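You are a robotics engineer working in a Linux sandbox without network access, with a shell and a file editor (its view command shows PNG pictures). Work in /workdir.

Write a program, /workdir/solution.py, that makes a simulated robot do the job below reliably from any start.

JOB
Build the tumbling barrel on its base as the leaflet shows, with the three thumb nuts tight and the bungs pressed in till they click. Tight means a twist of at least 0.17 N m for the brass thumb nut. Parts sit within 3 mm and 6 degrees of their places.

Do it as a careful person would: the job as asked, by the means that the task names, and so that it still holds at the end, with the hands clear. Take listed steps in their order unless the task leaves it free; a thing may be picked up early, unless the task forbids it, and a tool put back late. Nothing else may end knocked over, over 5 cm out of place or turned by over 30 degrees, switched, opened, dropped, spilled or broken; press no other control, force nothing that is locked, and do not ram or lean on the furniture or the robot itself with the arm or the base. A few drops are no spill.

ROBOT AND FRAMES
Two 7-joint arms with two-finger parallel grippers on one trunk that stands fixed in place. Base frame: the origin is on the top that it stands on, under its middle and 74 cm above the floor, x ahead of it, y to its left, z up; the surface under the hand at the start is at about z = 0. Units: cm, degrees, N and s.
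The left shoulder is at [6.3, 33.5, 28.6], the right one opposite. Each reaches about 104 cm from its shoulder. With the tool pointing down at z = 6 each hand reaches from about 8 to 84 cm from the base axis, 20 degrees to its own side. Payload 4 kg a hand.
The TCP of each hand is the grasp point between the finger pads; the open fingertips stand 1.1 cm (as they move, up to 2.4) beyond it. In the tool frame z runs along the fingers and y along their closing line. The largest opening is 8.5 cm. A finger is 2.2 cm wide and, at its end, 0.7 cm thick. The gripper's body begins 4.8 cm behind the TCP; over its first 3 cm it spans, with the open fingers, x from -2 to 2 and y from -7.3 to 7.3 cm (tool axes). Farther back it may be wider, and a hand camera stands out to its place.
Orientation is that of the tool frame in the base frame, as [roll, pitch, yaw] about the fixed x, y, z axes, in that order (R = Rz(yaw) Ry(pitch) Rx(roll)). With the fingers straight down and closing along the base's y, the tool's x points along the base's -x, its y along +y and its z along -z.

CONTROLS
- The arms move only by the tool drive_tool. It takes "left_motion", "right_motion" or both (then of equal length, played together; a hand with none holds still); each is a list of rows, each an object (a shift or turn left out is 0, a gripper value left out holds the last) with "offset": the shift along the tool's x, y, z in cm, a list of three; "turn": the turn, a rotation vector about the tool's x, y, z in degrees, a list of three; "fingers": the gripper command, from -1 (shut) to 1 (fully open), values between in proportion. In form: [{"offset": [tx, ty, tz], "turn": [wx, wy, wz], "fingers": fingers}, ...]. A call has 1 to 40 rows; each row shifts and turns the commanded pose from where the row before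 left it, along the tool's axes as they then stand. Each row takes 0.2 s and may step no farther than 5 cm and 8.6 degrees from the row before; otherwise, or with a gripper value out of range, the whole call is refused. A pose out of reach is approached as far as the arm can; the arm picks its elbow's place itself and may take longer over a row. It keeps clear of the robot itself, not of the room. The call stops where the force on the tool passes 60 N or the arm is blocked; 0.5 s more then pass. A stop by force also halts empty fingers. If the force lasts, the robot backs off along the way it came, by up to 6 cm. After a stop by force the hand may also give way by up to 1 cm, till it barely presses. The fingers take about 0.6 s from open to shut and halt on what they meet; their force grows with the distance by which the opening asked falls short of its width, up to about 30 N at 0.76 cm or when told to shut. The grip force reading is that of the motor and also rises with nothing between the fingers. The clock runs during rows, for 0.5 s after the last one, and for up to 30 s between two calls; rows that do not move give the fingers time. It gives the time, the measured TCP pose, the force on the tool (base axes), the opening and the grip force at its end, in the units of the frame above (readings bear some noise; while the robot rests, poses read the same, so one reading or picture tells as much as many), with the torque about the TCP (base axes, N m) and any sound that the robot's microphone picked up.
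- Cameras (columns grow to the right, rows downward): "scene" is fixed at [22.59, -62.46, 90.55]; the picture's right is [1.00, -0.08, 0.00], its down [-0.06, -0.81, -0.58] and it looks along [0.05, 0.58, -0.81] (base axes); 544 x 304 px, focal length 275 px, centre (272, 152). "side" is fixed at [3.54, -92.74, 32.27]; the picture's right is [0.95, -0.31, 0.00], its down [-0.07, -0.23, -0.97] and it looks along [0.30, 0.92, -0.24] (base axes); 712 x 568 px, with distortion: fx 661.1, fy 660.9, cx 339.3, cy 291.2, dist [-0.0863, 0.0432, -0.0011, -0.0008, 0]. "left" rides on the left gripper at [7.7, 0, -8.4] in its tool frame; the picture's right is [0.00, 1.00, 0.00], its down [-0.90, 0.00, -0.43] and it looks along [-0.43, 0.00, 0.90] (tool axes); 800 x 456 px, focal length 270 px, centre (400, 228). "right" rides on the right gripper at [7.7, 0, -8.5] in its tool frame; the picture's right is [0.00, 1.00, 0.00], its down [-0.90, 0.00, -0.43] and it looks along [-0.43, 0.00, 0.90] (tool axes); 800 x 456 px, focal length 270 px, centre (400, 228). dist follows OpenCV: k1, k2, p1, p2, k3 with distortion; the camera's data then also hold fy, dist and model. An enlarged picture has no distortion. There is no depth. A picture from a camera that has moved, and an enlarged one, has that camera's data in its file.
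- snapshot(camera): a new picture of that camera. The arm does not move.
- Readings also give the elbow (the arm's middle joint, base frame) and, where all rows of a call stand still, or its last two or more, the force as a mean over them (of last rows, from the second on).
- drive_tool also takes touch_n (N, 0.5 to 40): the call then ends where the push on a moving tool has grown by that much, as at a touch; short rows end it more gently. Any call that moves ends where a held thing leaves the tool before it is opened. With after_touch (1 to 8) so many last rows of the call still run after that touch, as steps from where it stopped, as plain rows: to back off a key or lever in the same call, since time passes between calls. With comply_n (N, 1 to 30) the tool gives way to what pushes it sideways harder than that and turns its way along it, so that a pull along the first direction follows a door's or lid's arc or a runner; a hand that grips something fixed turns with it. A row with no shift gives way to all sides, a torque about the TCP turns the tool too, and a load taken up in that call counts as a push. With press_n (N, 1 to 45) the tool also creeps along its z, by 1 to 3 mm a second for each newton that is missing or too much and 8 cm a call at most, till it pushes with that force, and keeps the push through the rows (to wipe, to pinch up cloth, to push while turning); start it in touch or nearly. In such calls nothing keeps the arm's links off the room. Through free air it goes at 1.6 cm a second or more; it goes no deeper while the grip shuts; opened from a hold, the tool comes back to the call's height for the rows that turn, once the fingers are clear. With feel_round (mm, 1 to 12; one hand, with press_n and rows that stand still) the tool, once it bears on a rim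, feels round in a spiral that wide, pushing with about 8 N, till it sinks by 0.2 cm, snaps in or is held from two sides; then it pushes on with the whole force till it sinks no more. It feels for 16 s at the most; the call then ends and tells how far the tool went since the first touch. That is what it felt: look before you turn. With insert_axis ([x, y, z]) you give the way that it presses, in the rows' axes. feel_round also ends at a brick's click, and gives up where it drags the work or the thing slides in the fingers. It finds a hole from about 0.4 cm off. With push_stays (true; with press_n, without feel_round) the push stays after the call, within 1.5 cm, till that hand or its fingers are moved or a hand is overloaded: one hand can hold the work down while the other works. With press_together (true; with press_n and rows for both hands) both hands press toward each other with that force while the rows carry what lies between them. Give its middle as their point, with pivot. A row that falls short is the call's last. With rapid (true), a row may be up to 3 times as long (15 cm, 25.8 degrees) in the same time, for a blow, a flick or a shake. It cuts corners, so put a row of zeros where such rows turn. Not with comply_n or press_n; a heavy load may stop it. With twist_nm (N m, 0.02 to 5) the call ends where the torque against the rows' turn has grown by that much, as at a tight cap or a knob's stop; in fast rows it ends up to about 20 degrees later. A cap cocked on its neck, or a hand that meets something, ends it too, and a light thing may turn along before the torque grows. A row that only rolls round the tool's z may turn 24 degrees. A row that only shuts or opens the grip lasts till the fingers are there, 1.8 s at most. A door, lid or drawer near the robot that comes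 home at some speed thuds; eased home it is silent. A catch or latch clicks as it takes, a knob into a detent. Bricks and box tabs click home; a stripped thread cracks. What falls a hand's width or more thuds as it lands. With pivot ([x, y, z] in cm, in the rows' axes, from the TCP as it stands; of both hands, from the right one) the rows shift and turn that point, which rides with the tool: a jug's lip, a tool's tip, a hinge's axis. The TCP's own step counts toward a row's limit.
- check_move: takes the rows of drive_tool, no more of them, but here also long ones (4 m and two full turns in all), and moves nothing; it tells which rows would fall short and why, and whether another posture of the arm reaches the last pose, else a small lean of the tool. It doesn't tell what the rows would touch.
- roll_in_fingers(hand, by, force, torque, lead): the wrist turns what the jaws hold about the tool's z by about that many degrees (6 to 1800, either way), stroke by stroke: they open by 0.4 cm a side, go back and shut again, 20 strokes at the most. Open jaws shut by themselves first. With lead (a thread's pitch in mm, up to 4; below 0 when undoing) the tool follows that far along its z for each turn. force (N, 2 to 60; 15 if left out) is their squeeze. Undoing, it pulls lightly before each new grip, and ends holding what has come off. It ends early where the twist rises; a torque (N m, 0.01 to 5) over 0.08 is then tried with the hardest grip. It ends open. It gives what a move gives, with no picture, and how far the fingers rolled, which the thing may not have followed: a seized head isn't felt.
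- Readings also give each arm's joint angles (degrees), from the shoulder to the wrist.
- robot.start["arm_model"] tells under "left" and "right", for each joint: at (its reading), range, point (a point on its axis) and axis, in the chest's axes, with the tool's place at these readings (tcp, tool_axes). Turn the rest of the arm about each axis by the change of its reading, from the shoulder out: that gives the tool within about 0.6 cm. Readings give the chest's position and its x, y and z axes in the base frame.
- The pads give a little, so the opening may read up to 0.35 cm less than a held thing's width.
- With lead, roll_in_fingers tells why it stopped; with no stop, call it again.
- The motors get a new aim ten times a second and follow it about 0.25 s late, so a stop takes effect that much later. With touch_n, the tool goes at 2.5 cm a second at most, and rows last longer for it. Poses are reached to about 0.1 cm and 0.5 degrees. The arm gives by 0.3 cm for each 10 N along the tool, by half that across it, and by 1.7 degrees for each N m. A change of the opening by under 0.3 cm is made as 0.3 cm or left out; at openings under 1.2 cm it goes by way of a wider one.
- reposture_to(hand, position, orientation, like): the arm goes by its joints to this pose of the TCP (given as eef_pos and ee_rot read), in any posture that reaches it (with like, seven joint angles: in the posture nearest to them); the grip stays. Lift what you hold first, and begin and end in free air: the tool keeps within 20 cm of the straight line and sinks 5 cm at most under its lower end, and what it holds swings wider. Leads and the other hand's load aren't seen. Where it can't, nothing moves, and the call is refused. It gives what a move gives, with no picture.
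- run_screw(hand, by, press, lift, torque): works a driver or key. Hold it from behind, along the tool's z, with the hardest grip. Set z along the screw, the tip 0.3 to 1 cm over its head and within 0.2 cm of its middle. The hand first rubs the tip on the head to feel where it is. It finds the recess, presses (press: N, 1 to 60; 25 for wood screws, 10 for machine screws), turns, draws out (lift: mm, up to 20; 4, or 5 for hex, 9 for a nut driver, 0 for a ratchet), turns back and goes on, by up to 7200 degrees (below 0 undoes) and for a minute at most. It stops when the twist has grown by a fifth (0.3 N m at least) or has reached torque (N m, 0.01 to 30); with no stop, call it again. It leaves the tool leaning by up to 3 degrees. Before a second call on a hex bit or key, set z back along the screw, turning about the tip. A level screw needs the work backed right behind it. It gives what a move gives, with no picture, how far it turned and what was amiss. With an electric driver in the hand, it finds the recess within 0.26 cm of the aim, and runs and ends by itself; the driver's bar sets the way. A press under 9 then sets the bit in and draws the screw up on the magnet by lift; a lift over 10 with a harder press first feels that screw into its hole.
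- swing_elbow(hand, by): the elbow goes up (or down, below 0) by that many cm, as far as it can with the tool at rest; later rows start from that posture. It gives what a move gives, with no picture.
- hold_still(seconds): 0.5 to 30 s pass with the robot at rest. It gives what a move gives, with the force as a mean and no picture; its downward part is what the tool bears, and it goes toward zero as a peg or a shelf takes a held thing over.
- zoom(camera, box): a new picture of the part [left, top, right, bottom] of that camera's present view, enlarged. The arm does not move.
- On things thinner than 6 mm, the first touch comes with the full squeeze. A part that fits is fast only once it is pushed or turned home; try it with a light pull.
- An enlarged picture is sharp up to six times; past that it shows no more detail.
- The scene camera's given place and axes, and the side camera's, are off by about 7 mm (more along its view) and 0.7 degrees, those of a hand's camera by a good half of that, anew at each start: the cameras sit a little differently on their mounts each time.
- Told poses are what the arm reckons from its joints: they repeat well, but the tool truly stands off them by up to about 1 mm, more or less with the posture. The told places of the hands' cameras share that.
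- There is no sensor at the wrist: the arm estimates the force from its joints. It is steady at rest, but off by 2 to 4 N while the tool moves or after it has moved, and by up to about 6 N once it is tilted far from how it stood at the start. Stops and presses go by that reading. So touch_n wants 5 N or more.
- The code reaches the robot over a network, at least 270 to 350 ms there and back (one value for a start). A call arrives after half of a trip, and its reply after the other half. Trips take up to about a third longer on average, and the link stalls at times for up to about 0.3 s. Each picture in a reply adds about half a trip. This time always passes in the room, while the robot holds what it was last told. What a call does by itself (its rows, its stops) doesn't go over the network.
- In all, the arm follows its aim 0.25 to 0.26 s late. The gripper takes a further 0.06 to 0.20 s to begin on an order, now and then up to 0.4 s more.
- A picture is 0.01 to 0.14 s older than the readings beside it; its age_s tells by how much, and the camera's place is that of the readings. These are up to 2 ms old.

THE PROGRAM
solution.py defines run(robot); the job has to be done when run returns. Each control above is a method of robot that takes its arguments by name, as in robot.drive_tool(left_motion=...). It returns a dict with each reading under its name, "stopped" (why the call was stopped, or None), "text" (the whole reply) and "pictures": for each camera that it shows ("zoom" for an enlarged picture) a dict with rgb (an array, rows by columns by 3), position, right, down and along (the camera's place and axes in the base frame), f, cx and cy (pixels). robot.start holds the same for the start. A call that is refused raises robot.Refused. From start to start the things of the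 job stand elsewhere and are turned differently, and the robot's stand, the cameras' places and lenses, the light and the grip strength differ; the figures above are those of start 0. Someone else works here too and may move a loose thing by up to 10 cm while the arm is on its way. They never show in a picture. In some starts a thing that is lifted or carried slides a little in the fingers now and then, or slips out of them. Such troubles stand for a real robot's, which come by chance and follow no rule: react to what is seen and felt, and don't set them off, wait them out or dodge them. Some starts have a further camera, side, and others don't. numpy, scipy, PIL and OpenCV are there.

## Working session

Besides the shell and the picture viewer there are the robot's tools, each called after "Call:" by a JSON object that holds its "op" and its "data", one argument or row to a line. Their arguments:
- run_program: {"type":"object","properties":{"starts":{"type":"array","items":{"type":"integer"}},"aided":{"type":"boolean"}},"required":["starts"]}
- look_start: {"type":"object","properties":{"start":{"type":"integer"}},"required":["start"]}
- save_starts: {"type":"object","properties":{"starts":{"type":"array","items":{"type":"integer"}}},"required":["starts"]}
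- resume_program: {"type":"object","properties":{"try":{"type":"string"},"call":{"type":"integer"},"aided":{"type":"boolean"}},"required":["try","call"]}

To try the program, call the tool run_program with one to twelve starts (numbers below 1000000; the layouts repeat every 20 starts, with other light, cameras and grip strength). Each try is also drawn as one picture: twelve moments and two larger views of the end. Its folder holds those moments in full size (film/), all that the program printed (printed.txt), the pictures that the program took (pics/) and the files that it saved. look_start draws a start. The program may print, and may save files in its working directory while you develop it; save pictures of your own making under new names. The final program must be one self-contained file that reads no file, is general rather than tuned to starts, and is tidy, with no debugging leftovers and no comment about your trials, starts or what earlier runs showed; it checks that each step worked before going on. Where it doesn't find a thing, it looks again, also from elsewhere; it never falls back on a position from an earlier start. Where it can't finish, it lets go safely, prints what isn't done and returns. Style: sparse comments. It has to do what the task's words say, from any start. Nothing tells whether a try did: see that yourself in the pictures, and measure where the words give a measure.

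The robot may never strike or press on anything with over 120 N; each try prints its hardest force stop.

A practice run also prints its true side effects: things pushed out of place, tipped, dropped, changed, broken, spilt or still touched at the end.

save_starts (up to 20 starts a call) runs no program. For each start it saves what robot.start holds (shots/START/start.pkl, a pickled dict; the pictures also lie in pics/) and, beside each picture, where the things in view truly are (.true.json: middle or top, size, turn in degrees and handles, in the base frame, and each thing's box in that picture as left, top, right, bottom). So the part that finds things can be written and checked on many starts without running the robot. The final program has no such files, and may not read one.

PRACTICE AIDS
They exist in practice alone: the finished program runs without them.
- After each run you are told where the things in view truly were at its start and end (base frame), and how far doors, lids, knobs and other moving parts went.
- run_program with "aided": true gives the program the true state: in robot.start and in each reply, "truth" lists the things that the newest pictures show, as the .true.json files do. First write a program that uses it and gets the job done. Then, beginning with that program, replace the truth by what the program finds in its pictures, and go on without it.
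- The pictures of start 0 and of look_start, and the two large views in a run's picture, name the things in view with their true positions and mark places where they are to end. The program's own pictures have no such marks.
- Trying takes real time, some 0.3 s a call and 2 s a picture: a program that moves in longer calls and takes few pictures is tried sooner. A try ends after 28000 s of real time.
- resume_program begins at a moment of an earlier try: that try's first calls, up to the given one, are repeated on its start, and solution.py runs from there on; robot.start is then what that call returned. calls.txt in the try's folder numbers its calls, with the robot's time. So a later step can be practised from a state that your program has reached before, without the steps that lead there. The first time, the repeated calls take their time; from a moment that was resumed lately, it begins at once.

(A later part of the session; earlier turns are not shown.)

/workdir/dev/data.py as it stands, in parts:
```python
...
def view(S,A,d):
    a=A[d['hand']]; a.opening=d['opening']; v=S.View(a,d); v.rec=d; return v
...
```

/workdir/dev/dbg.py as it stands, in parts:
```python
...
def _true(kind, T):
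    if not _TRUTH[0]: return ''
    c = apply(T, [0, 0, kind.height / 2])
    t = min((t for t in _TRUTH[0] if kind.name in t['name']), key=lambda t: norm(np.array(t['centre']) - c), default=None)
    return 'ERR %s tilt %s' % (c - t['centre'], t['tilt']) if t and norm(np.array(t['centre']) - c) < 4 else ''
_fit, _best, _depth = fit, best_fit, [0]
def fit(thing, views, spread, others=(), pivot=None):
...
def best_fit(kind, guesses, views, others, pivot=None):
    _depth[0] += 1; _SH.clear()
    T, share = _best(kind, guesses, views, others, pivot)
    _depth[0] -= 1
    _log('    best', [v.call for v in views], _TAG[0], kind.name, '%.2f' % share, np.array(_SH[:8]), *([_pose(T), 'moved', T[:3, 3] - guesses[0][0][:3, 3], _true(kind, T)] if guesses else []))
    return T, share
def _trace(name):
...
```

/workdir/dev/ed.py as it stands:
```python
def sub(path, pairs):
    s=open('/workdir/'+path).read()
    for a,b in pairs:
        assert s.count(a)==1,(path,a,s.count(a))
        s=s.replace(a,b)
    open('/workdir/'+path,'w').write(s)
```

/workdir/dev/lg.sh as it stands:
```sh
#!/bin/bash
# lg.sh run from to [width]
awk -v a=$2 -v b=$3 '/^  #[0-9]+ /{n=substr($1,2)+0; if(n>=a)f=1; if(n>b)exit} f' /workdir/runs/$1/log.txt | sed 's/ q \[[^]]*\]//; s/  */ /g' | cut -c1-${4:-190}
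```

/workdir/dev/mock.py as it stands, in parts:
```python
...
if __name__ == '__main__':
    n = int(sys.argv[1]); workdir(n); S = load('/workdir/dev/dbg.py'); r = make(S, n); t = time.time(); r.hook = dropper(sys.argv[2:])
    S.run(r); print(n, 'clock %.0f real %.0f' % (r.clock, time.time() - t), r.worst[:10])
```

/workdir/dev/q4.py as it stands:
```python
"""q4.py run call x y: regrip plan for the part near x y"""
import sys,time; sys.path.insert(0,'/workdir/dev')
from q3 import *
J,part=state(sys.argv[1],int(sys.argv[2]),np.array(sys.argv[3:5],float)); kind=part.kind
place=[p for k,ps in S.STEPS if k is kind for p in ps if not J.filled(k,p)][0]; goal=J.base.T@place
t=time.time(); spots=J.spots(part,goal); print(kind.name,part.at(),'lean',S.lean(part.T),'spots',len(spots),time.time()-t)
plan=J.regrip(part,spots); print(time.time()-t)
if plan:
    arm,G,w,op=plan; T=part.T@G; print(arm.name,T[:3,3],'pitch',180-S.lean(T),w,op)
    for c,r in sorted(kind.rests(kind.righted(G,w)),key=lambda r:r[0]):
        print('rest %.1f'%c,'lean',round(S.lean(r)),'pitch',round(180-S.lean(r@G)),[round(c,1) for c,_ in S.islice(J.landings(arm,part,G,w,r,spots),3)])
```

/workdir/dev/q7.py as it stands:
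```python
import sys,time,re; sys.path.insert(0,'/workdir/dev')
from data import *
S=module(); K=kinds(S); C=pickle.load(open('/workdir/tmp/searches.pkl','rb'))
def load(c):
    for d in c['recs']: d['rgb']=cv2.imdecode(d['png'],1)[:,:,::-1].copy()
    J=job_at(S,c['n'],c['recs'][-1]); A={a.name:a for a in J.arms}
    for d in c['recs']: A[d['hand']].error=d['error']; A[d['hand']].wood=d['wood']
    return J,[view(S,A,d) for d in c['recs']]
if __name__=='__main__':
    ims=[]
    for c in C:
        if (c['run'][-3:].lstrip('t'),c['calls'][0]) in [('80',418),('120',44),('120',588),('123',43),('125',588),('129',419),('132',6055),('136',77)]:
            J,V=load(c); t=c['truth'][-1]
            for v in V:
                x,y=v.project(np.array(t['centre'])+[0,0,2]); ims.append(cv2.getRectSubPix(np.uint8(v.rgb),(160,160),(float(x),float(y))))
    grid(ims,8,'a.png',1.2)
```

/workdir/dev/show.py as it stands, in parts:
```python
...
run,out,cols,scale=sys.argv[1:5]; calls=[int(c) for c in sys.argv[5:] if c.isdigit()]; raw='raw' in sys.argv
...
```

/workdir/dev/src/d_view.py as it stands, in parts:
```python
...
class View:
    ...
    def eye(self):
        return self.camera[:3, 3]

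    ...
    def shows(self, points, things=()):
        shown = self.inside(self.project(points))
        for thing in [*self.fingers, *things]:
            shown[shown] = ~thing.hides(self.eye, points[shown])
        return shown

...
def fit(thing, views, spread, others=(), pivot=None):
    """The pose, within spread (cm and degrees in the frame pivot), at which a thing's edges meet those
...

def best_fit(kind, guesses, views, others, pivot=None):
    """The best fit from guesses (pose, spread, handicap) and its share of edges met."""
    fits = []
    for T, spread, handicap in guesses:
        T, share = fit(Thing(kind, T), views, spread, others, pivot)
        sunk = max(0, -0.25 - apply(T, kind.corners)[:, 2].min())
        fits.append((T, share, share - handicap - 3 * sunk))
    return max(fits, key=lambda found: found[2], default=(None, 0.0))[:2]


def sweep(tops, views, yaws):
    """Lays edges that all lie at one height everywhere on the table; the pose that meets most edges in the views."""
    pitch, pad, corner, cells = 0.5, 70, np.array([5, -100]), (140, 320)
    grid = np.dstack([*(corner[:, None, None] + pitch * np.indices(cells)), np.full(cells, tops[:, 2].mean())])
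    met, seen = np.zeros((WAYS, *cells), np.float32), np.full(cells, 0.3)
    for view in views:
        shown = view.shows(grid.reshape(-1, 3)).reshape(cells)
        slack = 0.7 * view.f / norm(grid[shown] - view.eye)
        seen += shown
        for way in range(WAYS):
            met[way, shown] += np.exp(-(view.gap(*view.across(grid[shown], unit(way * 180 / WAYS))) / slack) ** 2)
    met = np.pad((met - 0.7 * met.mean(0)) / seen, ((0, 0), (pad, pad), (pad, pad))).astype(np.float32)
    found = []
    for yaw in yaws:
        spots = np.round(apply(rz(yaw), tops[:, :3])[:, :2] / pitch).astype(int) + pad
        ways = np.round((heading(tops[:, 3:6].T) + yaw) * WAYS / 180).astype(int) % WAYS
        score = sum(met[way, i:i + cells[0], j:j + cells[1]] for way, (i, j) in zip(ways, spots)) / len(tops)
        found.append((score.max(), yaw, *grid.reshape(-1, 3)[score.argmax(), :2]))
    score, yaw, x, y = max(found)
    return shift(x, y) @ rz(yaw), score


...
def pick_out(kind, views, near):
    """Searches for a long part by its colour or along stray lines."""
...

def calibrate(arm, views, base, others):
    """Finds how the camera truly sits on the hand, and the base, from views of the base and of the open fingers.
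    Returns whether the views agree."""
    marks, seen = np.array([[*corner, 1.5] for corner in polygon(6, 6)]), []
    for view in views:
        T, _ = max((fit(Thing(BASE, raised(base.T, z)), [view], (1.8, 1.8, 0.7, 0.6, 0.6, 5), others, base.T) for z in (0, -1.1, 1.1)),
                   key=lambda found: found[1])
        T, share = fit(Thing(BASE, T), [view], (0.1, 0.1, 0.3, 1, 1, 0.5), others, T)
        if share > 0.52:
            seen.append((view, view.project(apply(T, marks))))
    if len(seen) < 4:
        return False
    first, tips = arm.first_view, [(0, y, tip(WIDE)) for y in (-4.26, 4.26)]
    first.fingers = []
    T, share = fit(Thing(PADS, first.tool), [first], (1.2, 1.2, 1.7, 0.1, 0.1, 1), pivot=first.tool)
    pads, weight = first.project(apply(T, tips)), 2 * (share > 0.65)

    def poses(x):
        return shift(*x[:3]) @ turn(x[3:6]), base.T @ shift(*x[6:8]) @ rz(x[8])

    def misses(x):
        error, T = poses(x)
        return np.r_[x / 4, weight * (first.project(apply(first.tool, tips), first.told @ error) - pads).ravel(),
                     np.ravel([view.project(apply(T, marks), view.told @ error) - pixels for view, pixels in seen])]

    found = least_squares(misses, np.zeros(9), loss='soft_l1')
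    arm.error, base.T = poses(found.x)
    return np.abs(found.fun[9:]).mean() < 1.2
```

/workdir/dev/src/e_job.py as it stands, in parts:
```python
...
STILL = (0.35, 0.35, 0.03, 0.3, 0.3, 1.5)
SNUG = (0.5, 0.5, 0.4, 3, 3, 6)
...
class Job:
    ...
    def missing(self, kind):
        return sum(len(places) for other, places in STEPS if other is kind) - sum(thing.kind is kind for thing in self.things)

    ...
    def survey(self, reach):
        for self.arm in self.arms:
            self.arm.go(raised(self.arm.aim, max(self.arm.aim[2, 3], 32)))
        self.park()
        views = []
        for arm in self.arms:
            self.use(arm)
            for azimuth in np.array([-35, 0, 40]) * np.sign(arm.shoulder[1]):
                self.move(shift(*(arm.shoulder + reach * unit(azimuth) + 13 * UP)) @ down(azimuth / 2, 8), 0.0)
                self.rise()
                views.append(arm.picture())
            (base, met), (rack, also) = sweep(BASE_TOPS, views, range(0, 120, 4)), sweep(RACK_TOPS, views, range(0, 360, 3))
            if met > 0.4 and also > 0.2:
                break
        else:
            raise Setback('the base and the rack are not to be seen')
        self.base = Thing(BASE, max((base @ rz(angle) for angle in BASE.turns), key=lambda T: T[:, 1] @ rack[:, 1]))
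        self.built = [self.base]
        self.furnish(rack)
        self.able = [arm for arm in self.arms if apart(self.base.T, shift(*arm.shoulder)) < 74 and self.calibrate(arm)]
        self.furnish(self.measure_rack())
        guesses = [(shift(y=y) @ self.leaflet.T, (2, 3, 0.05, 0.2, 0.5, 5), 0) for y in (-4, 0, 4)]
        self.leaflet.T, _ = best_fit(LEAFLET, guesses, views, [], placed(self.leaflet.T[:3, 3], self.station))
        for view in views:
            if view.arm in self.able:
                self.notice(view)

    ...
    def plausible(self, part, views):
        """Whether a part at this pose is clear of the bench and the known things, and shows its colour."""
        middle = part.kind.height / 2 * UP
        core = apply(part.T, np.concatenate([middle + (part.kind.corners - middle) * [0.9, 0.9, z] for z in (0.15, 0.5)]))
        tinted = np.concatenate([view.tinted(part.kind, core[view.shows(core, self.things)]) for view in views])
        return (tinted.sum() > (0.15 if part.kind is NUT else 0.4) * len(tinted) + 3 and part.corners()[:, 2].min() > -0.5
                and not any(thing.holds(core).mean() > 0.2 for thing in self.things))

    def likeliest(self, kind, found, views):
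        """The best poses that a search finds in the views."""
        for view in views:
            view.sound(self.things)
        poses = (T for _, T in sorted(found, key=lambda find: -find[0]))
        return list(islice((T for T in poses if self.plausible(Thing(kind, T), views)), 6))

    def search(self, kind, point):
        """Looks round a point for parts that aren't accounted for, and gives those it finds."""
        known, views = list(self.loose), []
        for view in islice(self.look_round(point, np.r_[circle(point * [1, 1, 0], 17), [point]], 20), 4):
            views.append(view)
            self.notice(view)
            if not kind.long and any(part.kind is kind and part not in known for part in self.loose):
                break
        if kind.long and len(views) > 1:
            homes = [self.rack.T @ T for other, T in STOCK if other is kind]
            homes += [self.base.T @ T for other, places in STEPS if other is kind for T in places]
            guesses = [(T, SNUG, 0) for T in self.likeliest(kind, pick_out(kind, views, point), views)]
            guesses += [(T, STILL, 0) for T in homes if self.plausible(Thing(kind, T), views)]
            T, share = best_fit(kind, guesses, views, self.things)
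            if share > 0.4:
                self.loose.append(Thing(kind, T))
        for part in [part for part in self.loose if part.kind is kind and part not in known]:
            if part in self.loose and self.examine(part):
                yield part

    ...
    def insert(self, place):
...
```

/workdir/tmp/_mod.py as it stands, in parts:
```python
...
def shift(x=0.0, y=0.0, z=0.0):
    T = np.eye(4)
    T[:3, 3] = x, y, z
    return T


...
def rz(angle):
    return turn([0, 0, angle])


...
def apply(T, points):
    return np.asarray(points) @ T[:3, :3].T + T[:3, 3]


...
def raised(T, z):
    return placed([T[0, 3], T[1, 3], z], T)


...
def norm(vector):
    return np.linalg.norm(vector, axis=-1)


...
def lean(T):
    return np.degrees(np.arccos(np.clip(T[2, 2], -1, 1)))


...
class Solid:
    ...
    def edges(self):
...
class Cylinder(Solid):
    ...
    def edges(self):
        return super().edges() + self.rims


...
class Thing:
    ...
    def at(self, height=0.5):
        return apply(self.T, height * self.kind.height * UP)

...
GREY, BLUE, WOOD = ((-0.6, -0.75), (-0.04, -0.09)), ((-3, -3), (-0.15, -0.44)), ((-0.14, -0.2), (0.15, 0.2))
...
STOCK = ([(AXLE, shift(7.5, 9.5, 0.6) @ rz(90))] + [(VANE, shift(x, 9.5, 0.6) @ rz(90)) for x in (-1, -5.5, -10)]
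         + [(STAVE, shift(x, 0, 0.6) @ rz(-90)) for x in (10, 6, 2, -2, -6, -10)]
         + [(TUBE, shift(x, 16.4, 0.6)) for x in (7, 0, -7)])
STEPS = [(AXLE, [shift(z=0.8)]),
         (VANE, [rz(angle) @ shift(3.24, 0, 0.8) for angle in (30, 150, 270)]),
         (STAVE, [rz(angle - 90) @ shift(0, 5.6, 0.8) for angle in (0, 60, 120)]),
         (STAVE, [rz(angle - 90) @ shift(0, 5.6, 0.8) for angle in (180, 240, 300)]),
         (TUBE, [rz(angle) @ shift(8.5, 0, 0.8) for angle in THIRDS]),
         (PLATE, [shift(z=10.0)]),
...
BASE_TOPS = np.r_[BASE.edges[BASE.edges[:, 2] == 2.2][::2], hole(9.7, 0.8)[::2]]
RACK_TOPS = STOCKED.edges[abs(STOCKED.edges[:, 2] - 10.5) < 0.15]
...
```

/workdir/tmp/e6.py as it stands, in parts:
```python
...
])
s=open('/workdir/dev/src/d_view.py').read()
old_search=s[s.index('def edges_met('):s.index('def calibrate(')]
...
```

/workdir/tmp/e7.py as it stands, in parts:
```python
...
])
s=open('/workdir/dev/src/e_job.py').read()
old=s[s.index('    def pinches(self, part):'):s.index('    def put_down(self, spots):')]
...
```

View /workdir/tmp/a.png

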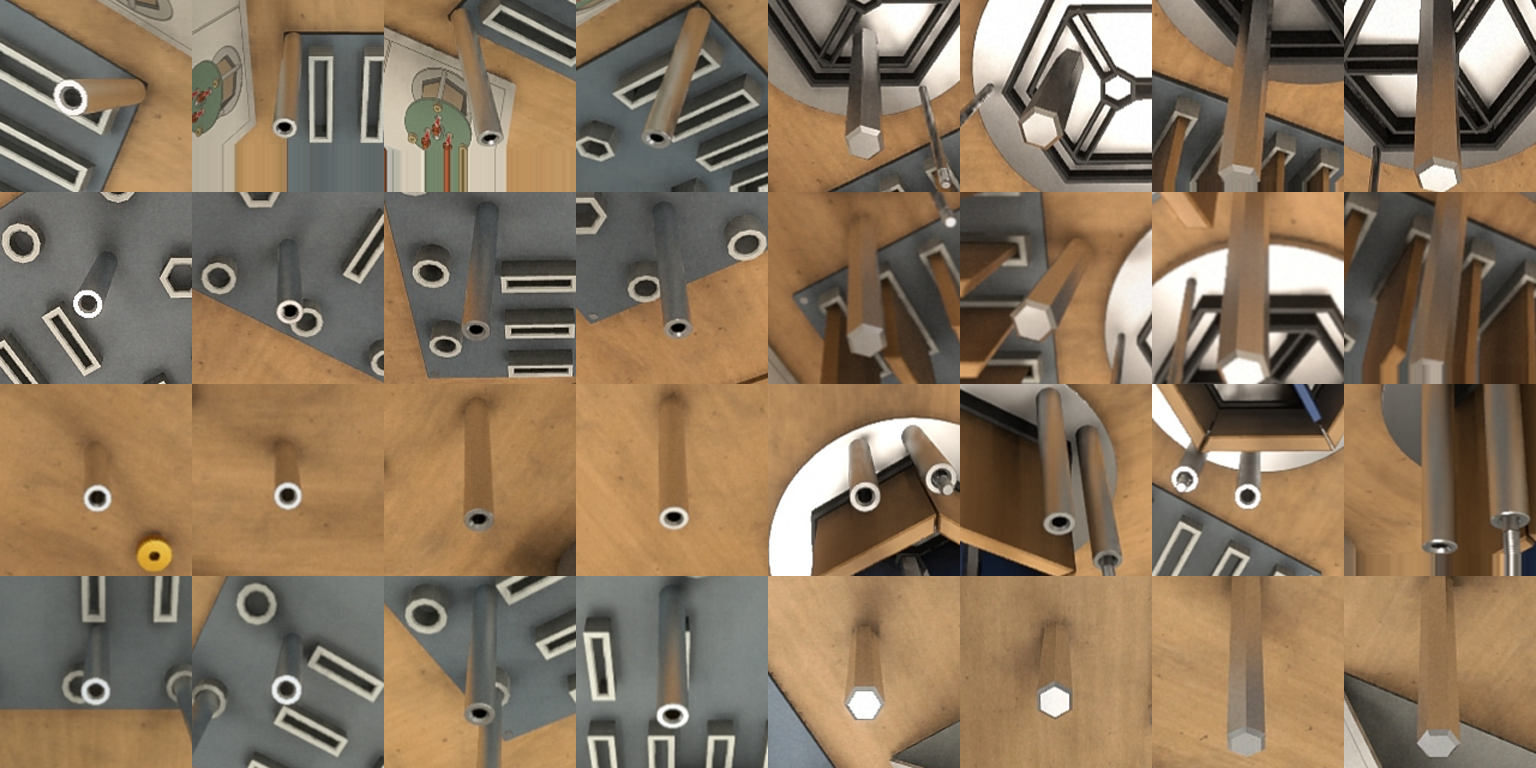

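```bash
cd /workdir; cat > /tmp/e.py <<'EOF'
import sys; sys.path.insert(0,'/workdir/dev')
from ed import sub
sub('dev/src/d_view.py',[('''def sweep(tops, views, yaws):
    """Lays edges that all lie at one height everywhere on the table; the pose that meets most edges in the views."""
    pitch, pad, corner, cells = 0.5, 70, np.array([5, -100]), (140, 320)
    grid = np.dstack([*(corner[:, None, None] + pitch * np.indices(cells)), np.full(cells, tops[:, 2].mean())])
''','''def sweep(tops, views, yaws, corner=(5, -100), cells=(140, 320), pitch=0.5):
    """Lays edges that all lie at one height all over a grid. Gives how well they meet those in the views and their pose, best first."""
    grid, pad = np.dstack([*(np.reshape(corner, (2, 1, 1)) + pitch * np.indices(cells)), np.full(cells, tops[:, 2].mean())]), 70
'''),('slack = 0.7 * view.f / norm(grid','slack = 1.4 * pitch * view.f / norm(grid'),
('''    found = []
    for yaw in yaws:
''','''    scores = []
    for yaw in yaws:
'''),
('''        score = sum(met[way, i:i + cells[0], j:j + cells[1]] for way, (i, j) in zip(ways, spots)) / len(tops)
        found.append((score.max(), yaw, *grid.reshape(-1, 3)[score.argmax(), :2]))
    score, yaw, x, y = max(found)
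    return shift(x, y) @ rz(yaw), score
''','''        scores.append(sum(met[way, i:i + cells[0], j:j + cells[1]] for way, (i, j) in zip(ways, spots)) / len(tops))
    best, which = np.max(scores, 0), np.argmax(scores, 0)
    for i, j in sorted(np.argwhere(best == cv2.dilate(best, np.ones((9, 9)))), key=lambda cell: -best[tuple(cell)]):
        yield best[i, j], shift(*grid[i, j, :2]) @ rz(yaws[which[i, j]])
'''),
('''def calibrate(arm, views''','''def standing(kind, views, near):
    """Searches for a part that stands upright, by its top."""
    for foot in (0, 0.7):
        tops = kind.edges[(kind.edges[:, 2] == kind.height) & (kind.edges[:, 5] == 0)] + foot * np.eye(13)[2]
        for score, T in islice(sweep(tops, views, range(0, kind.turns.step, 15), near[:2] - 15, (200, 200), 0.15), 20):
            yield score, raised(T, foot)


def calibrate(arm, views''')])
sub('dev/src/e_job.py',[('''            (base, met), (rack, also) = sweep(BASE_TOPS, views, range(0, 120, 4)), sweep(RACK_TOPS, views, range(0, 360, 3))
''','''            met, base = next(sweep(BASE_TOPS, views, range(0, 120, 4)))
            also, rack = next(sweep(RACK_TOPS, views, range(0, 360, 3)))
'''),
('''        tinted = np.concatenate([view.tinted(part.kind, core[view.shows(core, self.things)]) for view in views])
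''','''        # The flanks of upright metal mirror the bench.
        face = apply(part.T, part.kind.corners * [0.8, 0.8, 0] + 2 * middle) if part.kind.hues is GREY and lean(part.T) < 30 else core
        tinted = np.concatenate([view.tinted(part.kind, face[view.shows(face, self.things)]) for view in views])
''')])
EOF
python3 /tmp/e.py; cat > dev/q8.py <<'EOF'
from q7 import *
sel=sys.argv[1].split(',')
for c in C:
    if c['kind'] not in sel: continue
    J,V=load(c); kind=K[c['kind']]; t=c['truth'][-1]; point=c['point']; t0=time.time()
    err=lambda T: min(S.norm(S.Thing(kind,T).at()-t['centre']) for t in c['truth'])
    found=list(S.standing(kind,V,point)); sc={T.tobytes():s for s,T in found}
    P=J.likeliest(kind,found,V); t1=time.time()
    F=[S.fit(S.Thing(kind,T),V,S.SNUG,J.things) for T in P[:4]]
    print(c['run'],c['calls'][0],kind.name,t['tilt'],'d %.0f'%S.norm((point-t['centre'])[:2]),' '.join('%.2f>%.2f/%.1f'%(sc[p.tobytes()],s,err(T)) for p,(T,s) in zip(P,F)),'t %.0f %.0f'%(t1-t0,time.time()-t1),flush=True)
EOF
cd dev; OMP_NUM_THREADS=1 python3 q8.py tube,axle
```

```text
032_start80 43 axle 0 d 0 0.52>0.69/0.1 0.26>0.23/16.7 0.26>0.48/0.2 0.24>0.19/15.5 t 2 1
032_start80 418 tube 0 d 10 0.50>0.72/0.0 0.36>0.29/8.9 0.29>0.28/3.0 0.29>0.72/0.0 t 2 0
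032_start86 319 tube 0 d 0 0.24>0.21/14.9 0.22>0.27/14.5 0.21>0.40/9.7 0.21>0.39/3.4 t 2 0
032_start87 40 axle 90 d 13 0.30>0.28/18.2 0.28>0.23/22.3 0.28>0.19/12.6 0.27>0.30/23.2 t 2 0
032_start87 56 axle 90 d 12 0.34>0.34/26.9 0.30>0.32/26.7 0.29>0.32/19.9 0.28>0.32/8.8 t 2 0
032_start88 43 axle 90 d 13 0.27>0.27/11.5 0.25>0.27/20.8 0.24>0.20/9.8 0.24>0.26/20.7 t 2 1
034_start120 44 axle 0 d 3 0.54>0.68/0.1 0.26>0.49/0.3 0.26>0.26/13.5 0.24>0.22/19.6 t 2 1
034_start120 60 axle 0 d 3 0.53>0.72/0.1 0.26>0.50/0.3 0.24>0.26/13.6 0.23>0.27/6.2 t 2 1
034_start120 588 tube 0 d 4 0.56>0.81/0.1 0.30>0.81/0.1 0.27>0.25/6.0 0.23>0.22/6.7 t 2 0
034_start120 596 tube 0 d 9 0.57>0.73/0.1 0.33>0.72/0.1 0.28>0.20/10.2 0.27>0.24/10.4 t 2 0
034_start123 43 axle 0 d 5 0.52>0.55/0.0 0.25>0.31/8.4 0.23>0.24/12.9 0.22>0.42/0.2 t 2 1
034_start123 51 axle 0 d 12 0.57>0.58/0.1 0.33>0.45/0.1 0.29>0.24/8.8 0.27>0.22/8.6 t 2 1
034_start123 59 axle 0 d 12 0.54>0.59/0.0 0.32>0.58/0.0 0.29>0.20/22.0 0.28>0.22/21.4 t 2 1
034_start123 432 tube 90 d 4 0.19>0.19/21.4 0.18>0.21/10.8 0.18>0.18/14.8 0.17>0.20/14.9 t 2 0
034_start125 529 tube 90 d 10 0.33>0.25/14.9 0.29>0.18/11.3 0.28>0.25/8.7 0.27>0.22/11.5 t 2 0
034_start125 588 tube 0 d 0 0.64>0.71/0.1 0.26>0.16/14.9 0.24>0.16/15.9 0.24>0.29/12.9 t 2 0
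034_start125 604 tube 0 d 7 0.64>0.73/0.1 0.25>0.73/0.1 0.21>0.31/10.8 0.21>0.28/12.5 t 2 0
034_start125 903 tube 0 d 7 0.64>0.71/0.1 0.25>0.71/0.1 0.21>0.33/10.7 0.20>0.27/12.6 t 2 1
034_start129 419 tube 0 d 1 0.54>0.74/0.1 0.26>0.26/11.6 0.24>0.55/0.4 0.20>0.20/11.8 t 2 0
034_start129 435 tube 0 d 8 0.49>0.78/0.1 0.23>0.74/0.1 0.23>0.25/24.9 0.20>0.29/6.8 t 2 0
034_start129 451 tube 0 d 15 0.51>0.73/0.1 0.25>0.24/19.3 0.23>0.13/22.9 0.22>0.23/22.3 t 2 1
034_start132 6055 tube 0 d 1 0.56>0.70/0.1 0.34>0.70/0.1 0.22>0.17/5.2 0.21>0.16/8.2 t 2 0
034_start132 6071 tube 0 d 9 0.52>0.63/0.1 0.36>0.32/3.3 0.31>0.66/0.2 0.24>0.28/3.4 t 2 0
034_start132 6079 tube 0 d 9 0.57>0.64/0.1 0.30>0.64/0.1 0.22>0.18/2.8 0.21>0.19/3.2 t 2 1
034_start132 6409 tube 90 d 3 0.20>0.28/14.6 0.20>0.23/15.9 0.20>0.41/18.4 0.20>0.35/11.6 t 2 0
034_start132 6425 tube 90 d 13 0.18>0.24/18.6 0.18>0.30/13.4 0.17>0.32/15.0 0.17>0.29/16.1 t 2 0
034_start136 42 axle 90 d 10 0.25>0.32/15.6 0.24>0.29/24.0 0.24>0.29/17.2 0.21>0.30/14.3 t 2 1
034_start136 77 axle 180 d 0 0.54>0.65/0.1 0.29>0.26/14.5 0.28>0.40/13.6 0.28>0.39/13.2 t 2 1
034_start136 85 axle 180 d 9 0.52>0.56/0.1 0.30>0.25/10.8 0.27>0.29/10.0 0.26>0.32/9.9 t 2 1
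034_start136 93 axle 180 d 11 0.57>0.56/0.1 0.29>0.44/0.3 0.24>0.21/4.2 0.24>0.24/4.7 t 2 1
```

```bash
cd /workdir; cat > /tmp/e.py <<'EOF'
import sys; sys.path.insert(0,'/workdir/dev')
from ed import sub
sub('dev/src/d_view.py',[('''        for score, T in islice(sweep(tops, views, range(0, kind.turns.step, 15), near[:2] - 15, (200, 200), 0.15), 20):
            yield score, raised(T, foot)
''','''        found = sweep(tops, views, range(0, kind.turns.step, 15), near[:2] - 15, (200, 200), 0.15)
        yield from (raised(T, foot) for score, T in islice(found, 8) if score > 0.4)
''')])
sub('dev/src/e_job.py',[('[0.8, 0.8, 0] + 2 * middle','[0.9, 0.9, 0] + 2 * middle'),
('''            homes = [self.rack.T @ T for other, T in STOCK if other is kind]
            homes += [self.base.T @ T for other, places in STEPS if other is kind for T in places]
            guesses = [(T, SNUG, 0) for T in self.likeliest(kind, pick_out(kind, views, point), views)]
            guesses += [(T, STILL, 0) for T in homes if self.plausible(Thing(kind, T), views)]
            T, share = best_fit(kind, guesses, views, self.things)
''','''            T, share = best_fit(kind, self.hunches(kind, views, point), views, self.things)
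'''),
('''    def search(self, kind, point):''','''    def hunches(self, kind, views, near):
        """Guesses at a long part that lies, stands, or has slid into a holder or a seat."""
        upright = [self.rack.T @ T for other, T in STOCK if other is kind]
        upright += [self.base.T @ T for other, places in STEPS if other is kind for T in places]
        upright += standing(kind, views, near) if kind.hues is GREY else []
        return ([(T, SNUG, 0) for T in self.likeliest(kind, pick_out(kind, views, near), views)]
                + [(T, STILL, 0) for T in upright if self.plausible(Thing(kind, T), views)])

    def search(self, kind, point):''')])
EOF
python3 /tmp/e.py; cat > dev/q8.py <<'EOF'
from q7 import *
sel=sys.argv[1].split(',')
for c in C:
    if c['kind'] not in sel: continue
    J,V=load(c); kind=K[c['kind']]; t=c['truth'][-1]; point=c['point']; t0=time.time()
    err=lambda T: min(S.norm(S.Thing(kind,T).at()-t['centre']) for t in c['truth'])
    H=J.hunches(kind,V,point); t1=time.time()
    F=sorted((S.fit(S.Thing(kind,T),V,sp,J.things) for T,sp,_ in H),key=lambda f:-f[1])
    ok=F and err(F[0][0])<0.6 and F[0][1]>0.4
    print('ok ' if ok else 'BAD',c['run'],c['calls'][0],kind.name,t['centre'],t['tilt'],'d %.0f'%S.norm((point-t['centre'])[:2]),' '.join('%.2f/%.1f'%(s,err(T)) for T,s in F[:5]),'t %.0f %.0f'%(t1-t0,time.time()-t1),flush=True)
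EOF
cd dev; export OMP_NUM_THREADS=1; python3 q8.py tube,axle > ../tmp/o1.txt & python3 q8.py stave,vane > ../tmp/o2.txt; wait; grep -c ^ok ../tmp/o1.txt ../tmp/o2.txt; grep -h ^BAD ../tmp/o1.txt ../tmp/o2.txt
```

```text
../tmp/o1.txt:29
../tmp/o2.txt:42
BAD 034_start132 6409 tube [47.4, -3.6, 0.7] 90 d 3 0.47/11.8 0.46/11.8 0.46/11.9 0.45/11.8 0.43/12.4 t 4 1
```

```bash
cd /workdir; cat > /tmp/e.py <<'EOF'
import sys; sys.path.insert(0,'/workdir/dev')
from ed import sub
sub('dev/src/e_job.py',[('''    def hunches(self, kind, views, near):
        """Guesses at a long part that lies, stands, or has slid into a holder or a seat."""
''','''    def suspects(self, kind, views, near):
        """Long parts that the views seem to show, the likeliest first: lying, standing, or slid into a holder or a seat."""
'''),
('''        return ([(T, SNUG, 0) for T in self.likeliest(kind, pick_out(kind, views, near), views)]
                + [(T, STILL, 0) for T in upright if self.plausible(Thing(kind, T), views)])
''','''        guesses = [(T, SNUG, 0) for T in self.likeliest(kind, pick_out(kind, views, near), views)]
        guesses += [(T, STILL, 0) for T in upright if self.plausible(Thing(kind, T), views)]
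        found = []
        for T, share in ranked_fits(kind, guesses, views, self.things):
            if share > 0.4 and self.missing(kind) > 0 and all(norm(Thing(kind, T).at() - part.at()) > 2 for part in found):
                found.append(Thing(kind, T))
                self.loose.append(found[-1])
                yield found[-1]
'''),
('''        if kind.long and len(views) > 1:
            T, share = best_fit(kind, self.hunches(kind, views, point), views, self.things)
            if share > 0.4:
                self.loose.append(Thing(kind, T))
        for part in [part for part in self.loose if part.kind is kind and part not in known]:
''','''        new = [part for part in self.loose if part.kind is kind and part not in known]
        for part in islice(self.suspects(kind, views, point), 2) if kind.long and len(views) > 1 else new:
''')])
sub('dev/src/d_view.py',[('''def best_fit(kind, guesses, views, others, pivot=None):
    """The best fit from guesses (pose, spread, handicap) and its share of edges met."""
''','''def ranked_fits(kind, guesses, views, others, pivot=None):
    """The fits from guesses (pose, spread, handicap) and their shares of edges met, the best first."""
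'''),('''    return max(fits, key=lambda found: found[2], default=(None, 0.0))[:2]
''','''    return [found[:2] for found in sorted(fits, key=lambda found: -found[2])]


def best_fit(*clues):
    return next(iter(ranked_fits(*clues)), (None, 0.0))
''')])
sub('dev/dbg.py',[('''_fit, _best, _depth = fit, best_fit, [0]''','''_fit, _best, _depth = fit, ranked_fits, [0]'''),
('def best_fit(kind, guesses','def ranked_fits(kind, guesses'),
('''    T, share = _best(kind, guesses, views, others, pivot)
''','''    out = _best(kind, guesses, views, others, pivot); T, share = out[0] if out else (None, 0.0)
'''),
('''_true(kind, T)] if guesses else []))
    return T, share''','''_true(kind, T)] if guesses else []))
    return out''')])
EOF
python3 /tmp/e.py; python3 dev/q4.py 034_start123 443 29.6 1.8; python3 dev/q3.py 034_start123 443 29.6 1.8;  python3 dev/show.py 034_start123 a.png 2 0.8 440 442 421 423 raw
```

```text
tube [29.59  1.83  0.7 ] lean 89.9988168412399 spots 7 1.8439373970031738
4.328209161758423
tube [-1.92 11.83  0.7 ] z axis [-0.99  0.11  0.  ] y axis [-0.11 -0.99  0.  ]
left 1.4 pitch 33 st 6.8 0.18 [(0.18, 'rack'), (0.19, 'tube'), (0.44, 'base')]
left 1.4 pitch 33 st 6.8 0 [(0.18, 'rack'), (0.19, 'tube'), (0.44, 'base')]
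left 1.4 pitch 33 st 6.8 0.18 [(0.18, 'rack'), (0.19, 'tube'), (0.44, 'base')]
left 1.4 pitch 33 st 6.8 0 [(0.18, 'rack'), (0.19, 'tube'), (0.44, 'base')]
left 1.4 pitch 33 st 6.8 0.18 [(0.18, 'rack'), (0.19, 'tube'), (0.44, 'base')]
left 1.4 pitch 33 st 6.8 0 [(0.18, 'rack'), (0.19, 'tube'), (0.44, 'base')]
2076Traceback (most recent call last):
  File "/workdir/dev/show.py", line 7, in <module>
    d=R[c]; v=view(S,A,d); A[d['hand']].error=d['error']; im=d['rgb'].copy(); best={}
      ~^^^
KeyError: 421
```

View /workdir/tmp/a.png

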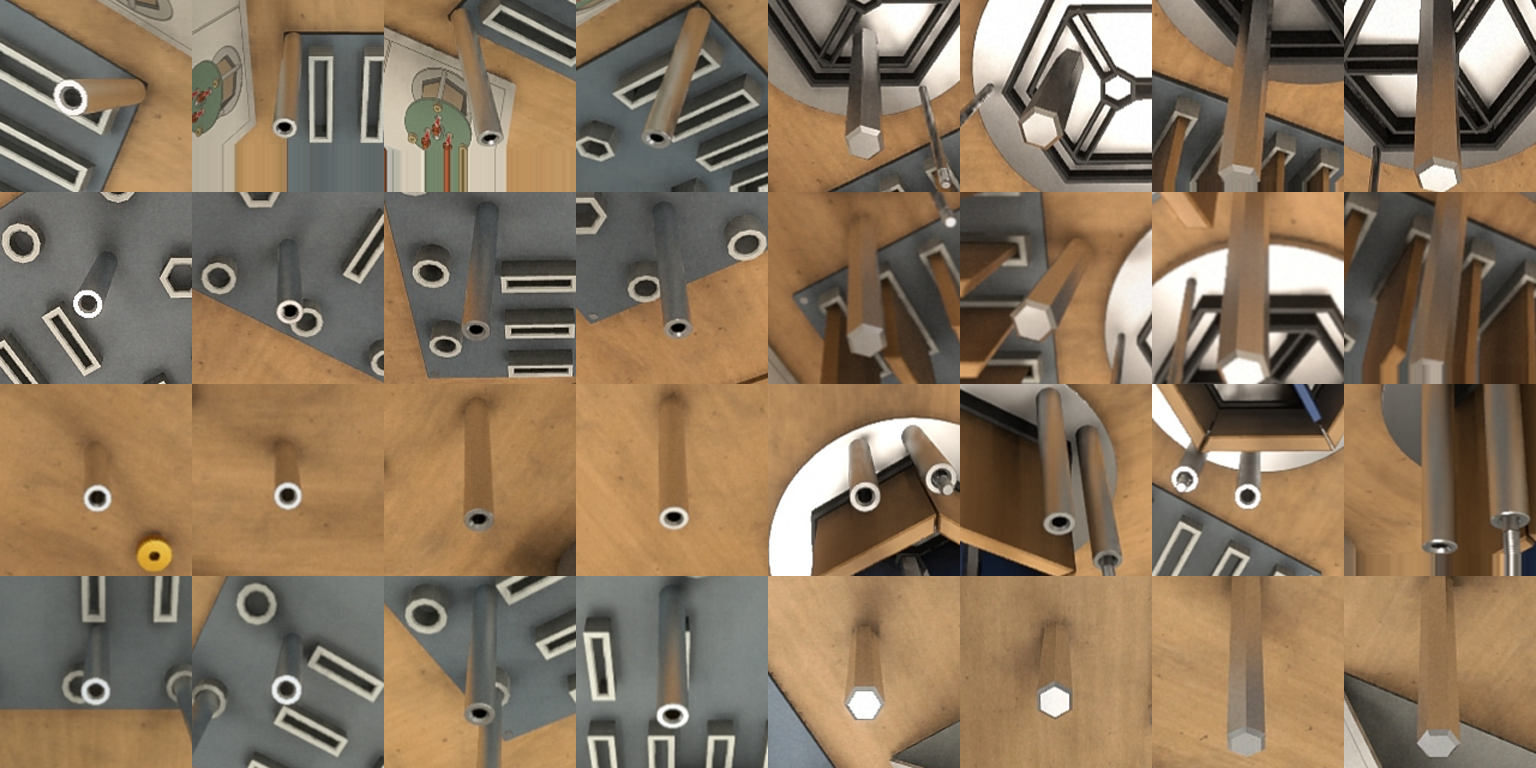

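```bash
cd /workdir; cat dev/x8.py dev/x9.py; ls runs | grep -v mock | tail -42 | tr '\n' ' '; dev/lg.sh 030_start72 285 330 | head -70
```

```text
def run(robot):
    def drive(rows, **k):
        return robot.drive_tool(right_motion=rows, **k)
    def show(tag, r):
        print(tag, 'yaw %.2f' % r['right_ee_rot'][2], np.round(r['right_eef_pos'], 2), 'tq', r['right_torque'][2], r['right_opening'], r['right_grip_force'], r.get('stopped') or '', r.get('heard') or '', r.get('fingers rolled', ''))
    show('open', drive([{}, {}, {}]))
    for s in (1, 1, 1, 1, -1, -1, -1, -1):
        show('air %d' % s, drive([{'turn': [0, 0, 2.0 * s]}, {}, {}]))
    robot.snapshot(camera='right')
    show('shut', drive([{'fingers': -1}, {}, {}]))
    for i in range(10):
        show('do', drive([{'turn': [0, 0, 1.0]}, {}, {}]))
    drive([{'fingers': -0.1}, {}, {}])
    drive([{'turn': [0, 0, -5.0]}] * 2)
    robot.snapshot(camera='right')
    for tq in (0.25, 0.3, 0.4):
        r = robot.roll_in_fingers(hand='right', by=90, force=15, torque=tq, lead=1.0)
        show('roll %s' % tq, r)
        robot.snapshot(camera='right')

def run(robot):
    def drive(rows, **k):
        return robot.drive_tool(left_motion=rows, **k)
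    def show(tag, r):
        print(tag, np.round(r['left_eef_pos'], 2), r['left_ee_rot'], 'F', r['left_ft_force'], r['left_opening'], r['left_grip_force'], (r.get('stopped') or '')[:60], r.get('heard') or '')
        return r
    def R(r): return Rotation.from_euler('xyz', r['left_ee_rot'], degrees=True).as_matrix()
    r = show('start', drive([{}, {}, {}]))
    up = R(r)[2]
    for press, to in ((10, -1), (20, -1), (35, -1), (20, 6.55 / 4.26 - 1)):
        show('near', drive([{'fingers': 7.3 / 4.26 - 1}, {}, {}]))
        show('press %d' % press, drive([{}] * 10, press_n=press, insert_axis=(-up).tolist()))
        show(' shut', drive([{'fingers': to}, {}, {}], press_n=press, insert_axis=(-up).tolist()))
        for i in range(4):
            r = show('  lift', drive([{'offset': (0.25 * up).tolist()}] * 2))
        robot.snapshot(camera='left')
        if r['left_opening'] > 6:
            show('  wait', robot.hold_still(seconds=5))
        show('  open', drive([{'fingers': 7.8 / 4.26 - 1}, {}, {}]) if r['left_opening'] < 6 else drive([{}]))
        r = show('  back', drive([{'offset': (-(r['left_eef_pos'][2] - 2.0) / 5 * up).tolist()}] * 5))
        drive([{'fingers': 7.8 / 4.26 - 1}, {}, {}])
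027_start62 027_start63 027_start64 027_start67 027_start69 028_start64 029_start64 030_start60 030_start63 030_start70 030_start71 030_start72 030_start73 030_start74 030_start75 030_start76 030_start77 031_start72 032_start80 032_start81 032_start83 032_start84 032_start85 032_start86 032_start87 032_start88 033_start101 033_start102 033_start104 033_start105 033_start109 033_start113 033_start116 033_start118 034_start120 034_start121 034_start123 034_start125 034_start127 034_start129 034_start132 034_start136  #285 566 l drive 4 [61.52 29.74 21.9 ] [-179.8 13.7 -31.7] F [ 0.1 0.2 -0.5] op 7.85 
> examine stave [53.88 34.3 0.32] yaw -121.1 lean 88.9 cpu 46
 #286 572 l drive 14 [58.18 31.76 12.85] [-179.9 -0.1 60.1] F [-0.1 1.1 0.4] op 8.51 
 #288 576 l drive 18 [58.14 31.72 12.86] [-179.9 0. -60. ] F [ 0.4 -1.1 -0.2] op 8.51 
 best [287, 289] examine stave 0.20 [0.2 0.29] [54.15 34.82 0.21] yaw -121.1 lean 88.9 moved [ 0.27 0.52 -0.11] ERR [-0.67 -1.26 -0.1 ] tilt 90
 #290 580 l drive 11 [55.9 27.88 12.12] [ 180. 20.3 -120.1] F [1.2 0.2 0. ] op 8.51 
 best [287, 289, 291] examine stave 0.18 [0.18 0.24] [54.13 34.8 0.31] yaw -120.8 lean 88.7 moved [ 0.25 0.5 -0.01] ERR [-0.67 -1.26 0.03] tilt 90
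 #292 589 l drive 34 [55.87 35.55 12.08] [179.8 19.9 120. ] F [ 0. -1.2 0.6] op 8.51 
 best [287, 289, 291, 293] examine stave 0.20 [0.2 0.22] [54.13 34.64 0.35] yaw -119.7 lean 90.3 moved [0.25 0.34 0.03] ERR [-0.62 -1.34 -0.08] tilt 90
 -> examine False cpu 47
> search stave [58.16 31.72 0.41] cpu 47
 #294 593 l drive 11 [58.13 31.68 20.43] [-179.8 -0.1 60. ] F [ 1.6 -0.1 -1.4] op 8.51 
 #296 598 l drive 18 [58.12 31.73 20.4 ] [180. 0.1 -60.1] F [ 1.6 -2.6 -1.4] op 8.51 
 #298 601 l drive 11 [54.74 25.74 19.23] [ 179.9 20.2 -120.1] F [ 1.5 -1.5 -0.2] op 8.51 
 #300 610 l drive 34 [54.69 37.67 19.22] [-179.9 19.8 120.2] F [ 0. -0.2 -0.8] op 8.51 
 best [295, 297, 299, 301] search stave 0.70 [0.7 0.7 0.7 0.7 0.7 0.7 0. 0. ] [63.51 30.94 0.43] yaw 59.7 lean 90.3 moved [-0.03 -0.03 0.19] ERR [ 0.09 -0.04 0. ] tilt 90
> examine stave [63.51 30.94 0.43] yaw 59.7 lean 90.3 cpu 51
 #302 619 l drive 26 [59.17 33.52 12.82] [179.8 0.2 -60.2] F [-0.4 1.1 -0.2] op 8.51 
 #304 624 l drive 18 [59.17 33.52 12.85] [179.9 0.1 60. ] F [ 0.2 -2.5 0.2] op 8.51 
 best [303, 305] examine stave 0.54 [0.54 0.57] [63.49 30.94 0.44] yaw 59.6 lean 90.5 moved [-0.02 -0. 0.01] ERR [ 0.08 -0.03 0. ] tilt 90
 -> examine True cpu 51
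> restage stave [54.87 36. 0.36] yaw -120.4 lean 89.5 [ 39.33 -14.92 0.8 ] yaw -149.9 lean 0.0 cpu 51
> take stave [54.87 36. 0.36] yaw -120.4 lean 89.5 left [ 0.01 -1.56 7.05] yaw 90.0 lean 105.0 cpu 52
 #307 630 l drive 14 [60.92 32.51 5.61] [179.7 14.7 -30.6] F [ 0.4 -0.9 -0.6] op 7.85 
 fit [308] take stave 0.57 [54.84 35.92 0.38] yaw -120.0 lean 89.3 moved [-0.02 -0.08 0.02] ERR [ 0.08 -0.08 0.05] tilt 90
 #309 634 l drive 9 {'touch_n': 10} [60.96 32.4 2.03] [179.6 14.2 -30. ] F [-1.9 -0.2 -0.3] op 7.85 
 fit [310] take stave 0.60 [54.91 35.94 0.4 ] yaw -120.2 lean 89.4 moved [0.06 0.02 0.02] ERR [ 0.13 -0.07 0.05] tilt 90
 #311 636 l drive 1 [61.07 32.39 2.54] [179.8 14. -30. ] F [-1.5 0.6 9.6] op 6.11 
 #312 638 l drive 1 [61.06 32.39 2.52] [180. 14. -30.] F [ 1.1 -0.9 -1.6] op 7.79 
!!! take Setback the grip failed
!!! restage Setback the grip failed
 #313 639 l drive 2 [60.91 32.39 4.05] [179.4 14.1 -30.1] F [ 0.5 0.2 -0.8] op 7.79 
 #314 641 l drive 4 [60.91 32.43 22. ] [179.7 14. -30.1] F [ 0.4 -0.2 -1. ] op 7.79 
> examine stave [54.91 35.94 0.4 ] yaw -120.2 lean 89.4 cpu 53
 #315 644 l drive 7 [59.15 33.38 12.96] [-179.7 0.1 -59.9] F [ 0.8 0.2 -0.3] op 8.48 
 #317 648 l drive 18 [59.19 33.41 12.92] [179.8 -0.1 59.9] F [ 1.3 0.1 -0.2] op 8.48 
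 best [316, 318] examine stave 0.63 [0.3 0.63] [54.19 34.81 0.23] yaw -119.7 lean 88.1 moved [-0.71 -1.14 -0.17] ERR [ 0.04 -0.07 -0.01] tilt 90
 -> examine True cpu 54
> restage stave [54.19 34.81 0.23] yaw -119.7 lean 88.1 [ 39.33 -14.92 0.8 ] yaw -149.9 lean 0.0 cpu 54
> take stave [54.19 34.81 0.23] yaw -119.7 lean 88.1 left [ 0.01 -1.54 8.92] yaw -90.0 lean 105.0 cpu 54
 #320 655 l drive 14 [61.82 30.47 5.81] [-179.7 -13.2 150.3] F [0.3 1.4 0.4] op 7.79 
 fit [321] take stave 0.54 [54.18 34.92 0.22] yaw -120.0 lean 88.2 moved [-0.02 0.12 -0.01] ERR [ 0.01 0.02 -0.02] tilt 90
 #322 658 l drive 9 {'touch_n': 10} [61.84 30.45 2.02] [-179.6 -13.2 150.2] F [-0.1 -0.9 -3.2] op 7.79 
 fit [323] take stave 0.54 [54.1 34.85 0.22] yaw -119.5 lean 88.2 moved [-0.08 -0.08 -0. ] ERR [-0.05 -0.02 -0.03] tilt 90
 #324 661 l drive 1 [61.94 30.46 2.5 ] [-179.5 -12.6 149.7] F [ 1. -0.4 3.4] op 6.11 
 #325 662 l drive 1 [61.95 30.43 2.49] [-179.2 -12.6 149.7] F [ 0. 0.8 -0.3] op 7.75 
!!! take Setback the grip failed
!!! restage Setback the grip failed
 #326 664 l drive 2 [61.83 30.46 4.07] [-179.3 -13.1 149.7] F [ 1.4 -0.7 -1.9] op 7.75 
 #327 665 l drive 4 [61.84 30.4 22.01] [-179.4 -13. 149.7] F [ 1.5 -1.1 -1.5] op 7.75 
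> examine stave [54.1 34.85 0.22] yaw -119.5 lean 88.2 cpu 55
 #328 670 l drive 14 [58.34 32.3 12.88] [-179.9 -0.2 60. ] F [0.7 0.7 0. ] op 8.48 
 #330 675 l drive 18 [58.39 32.33 12.91] [-179.9 0.1 -60.2] F [-0.9 2. -0.6] op 8.48 
 best [329, 331] examine stave 0.60 [0.6 0.54] [54.57 34.73 0.33] yaw -115.9 lean 89.5 moved [ 0.48 -0.11 0.11] ERR [ 0.07 -0.05 -0.03] tilt 90
 -> examine True cpu 56
> restage stave [54.57 34.73 0.33] yaw -115.9 lean 89.5 [ 39.33 -14.92 0.8 ] yaw -149.9 lean 0.0 cpu 56
> take stave [54.57 34.73 0.33] yaw -115.9 lean 89.5 left [-0. -1.58 6.49] yaw 90.0 lean 60.0 cpu 57
```

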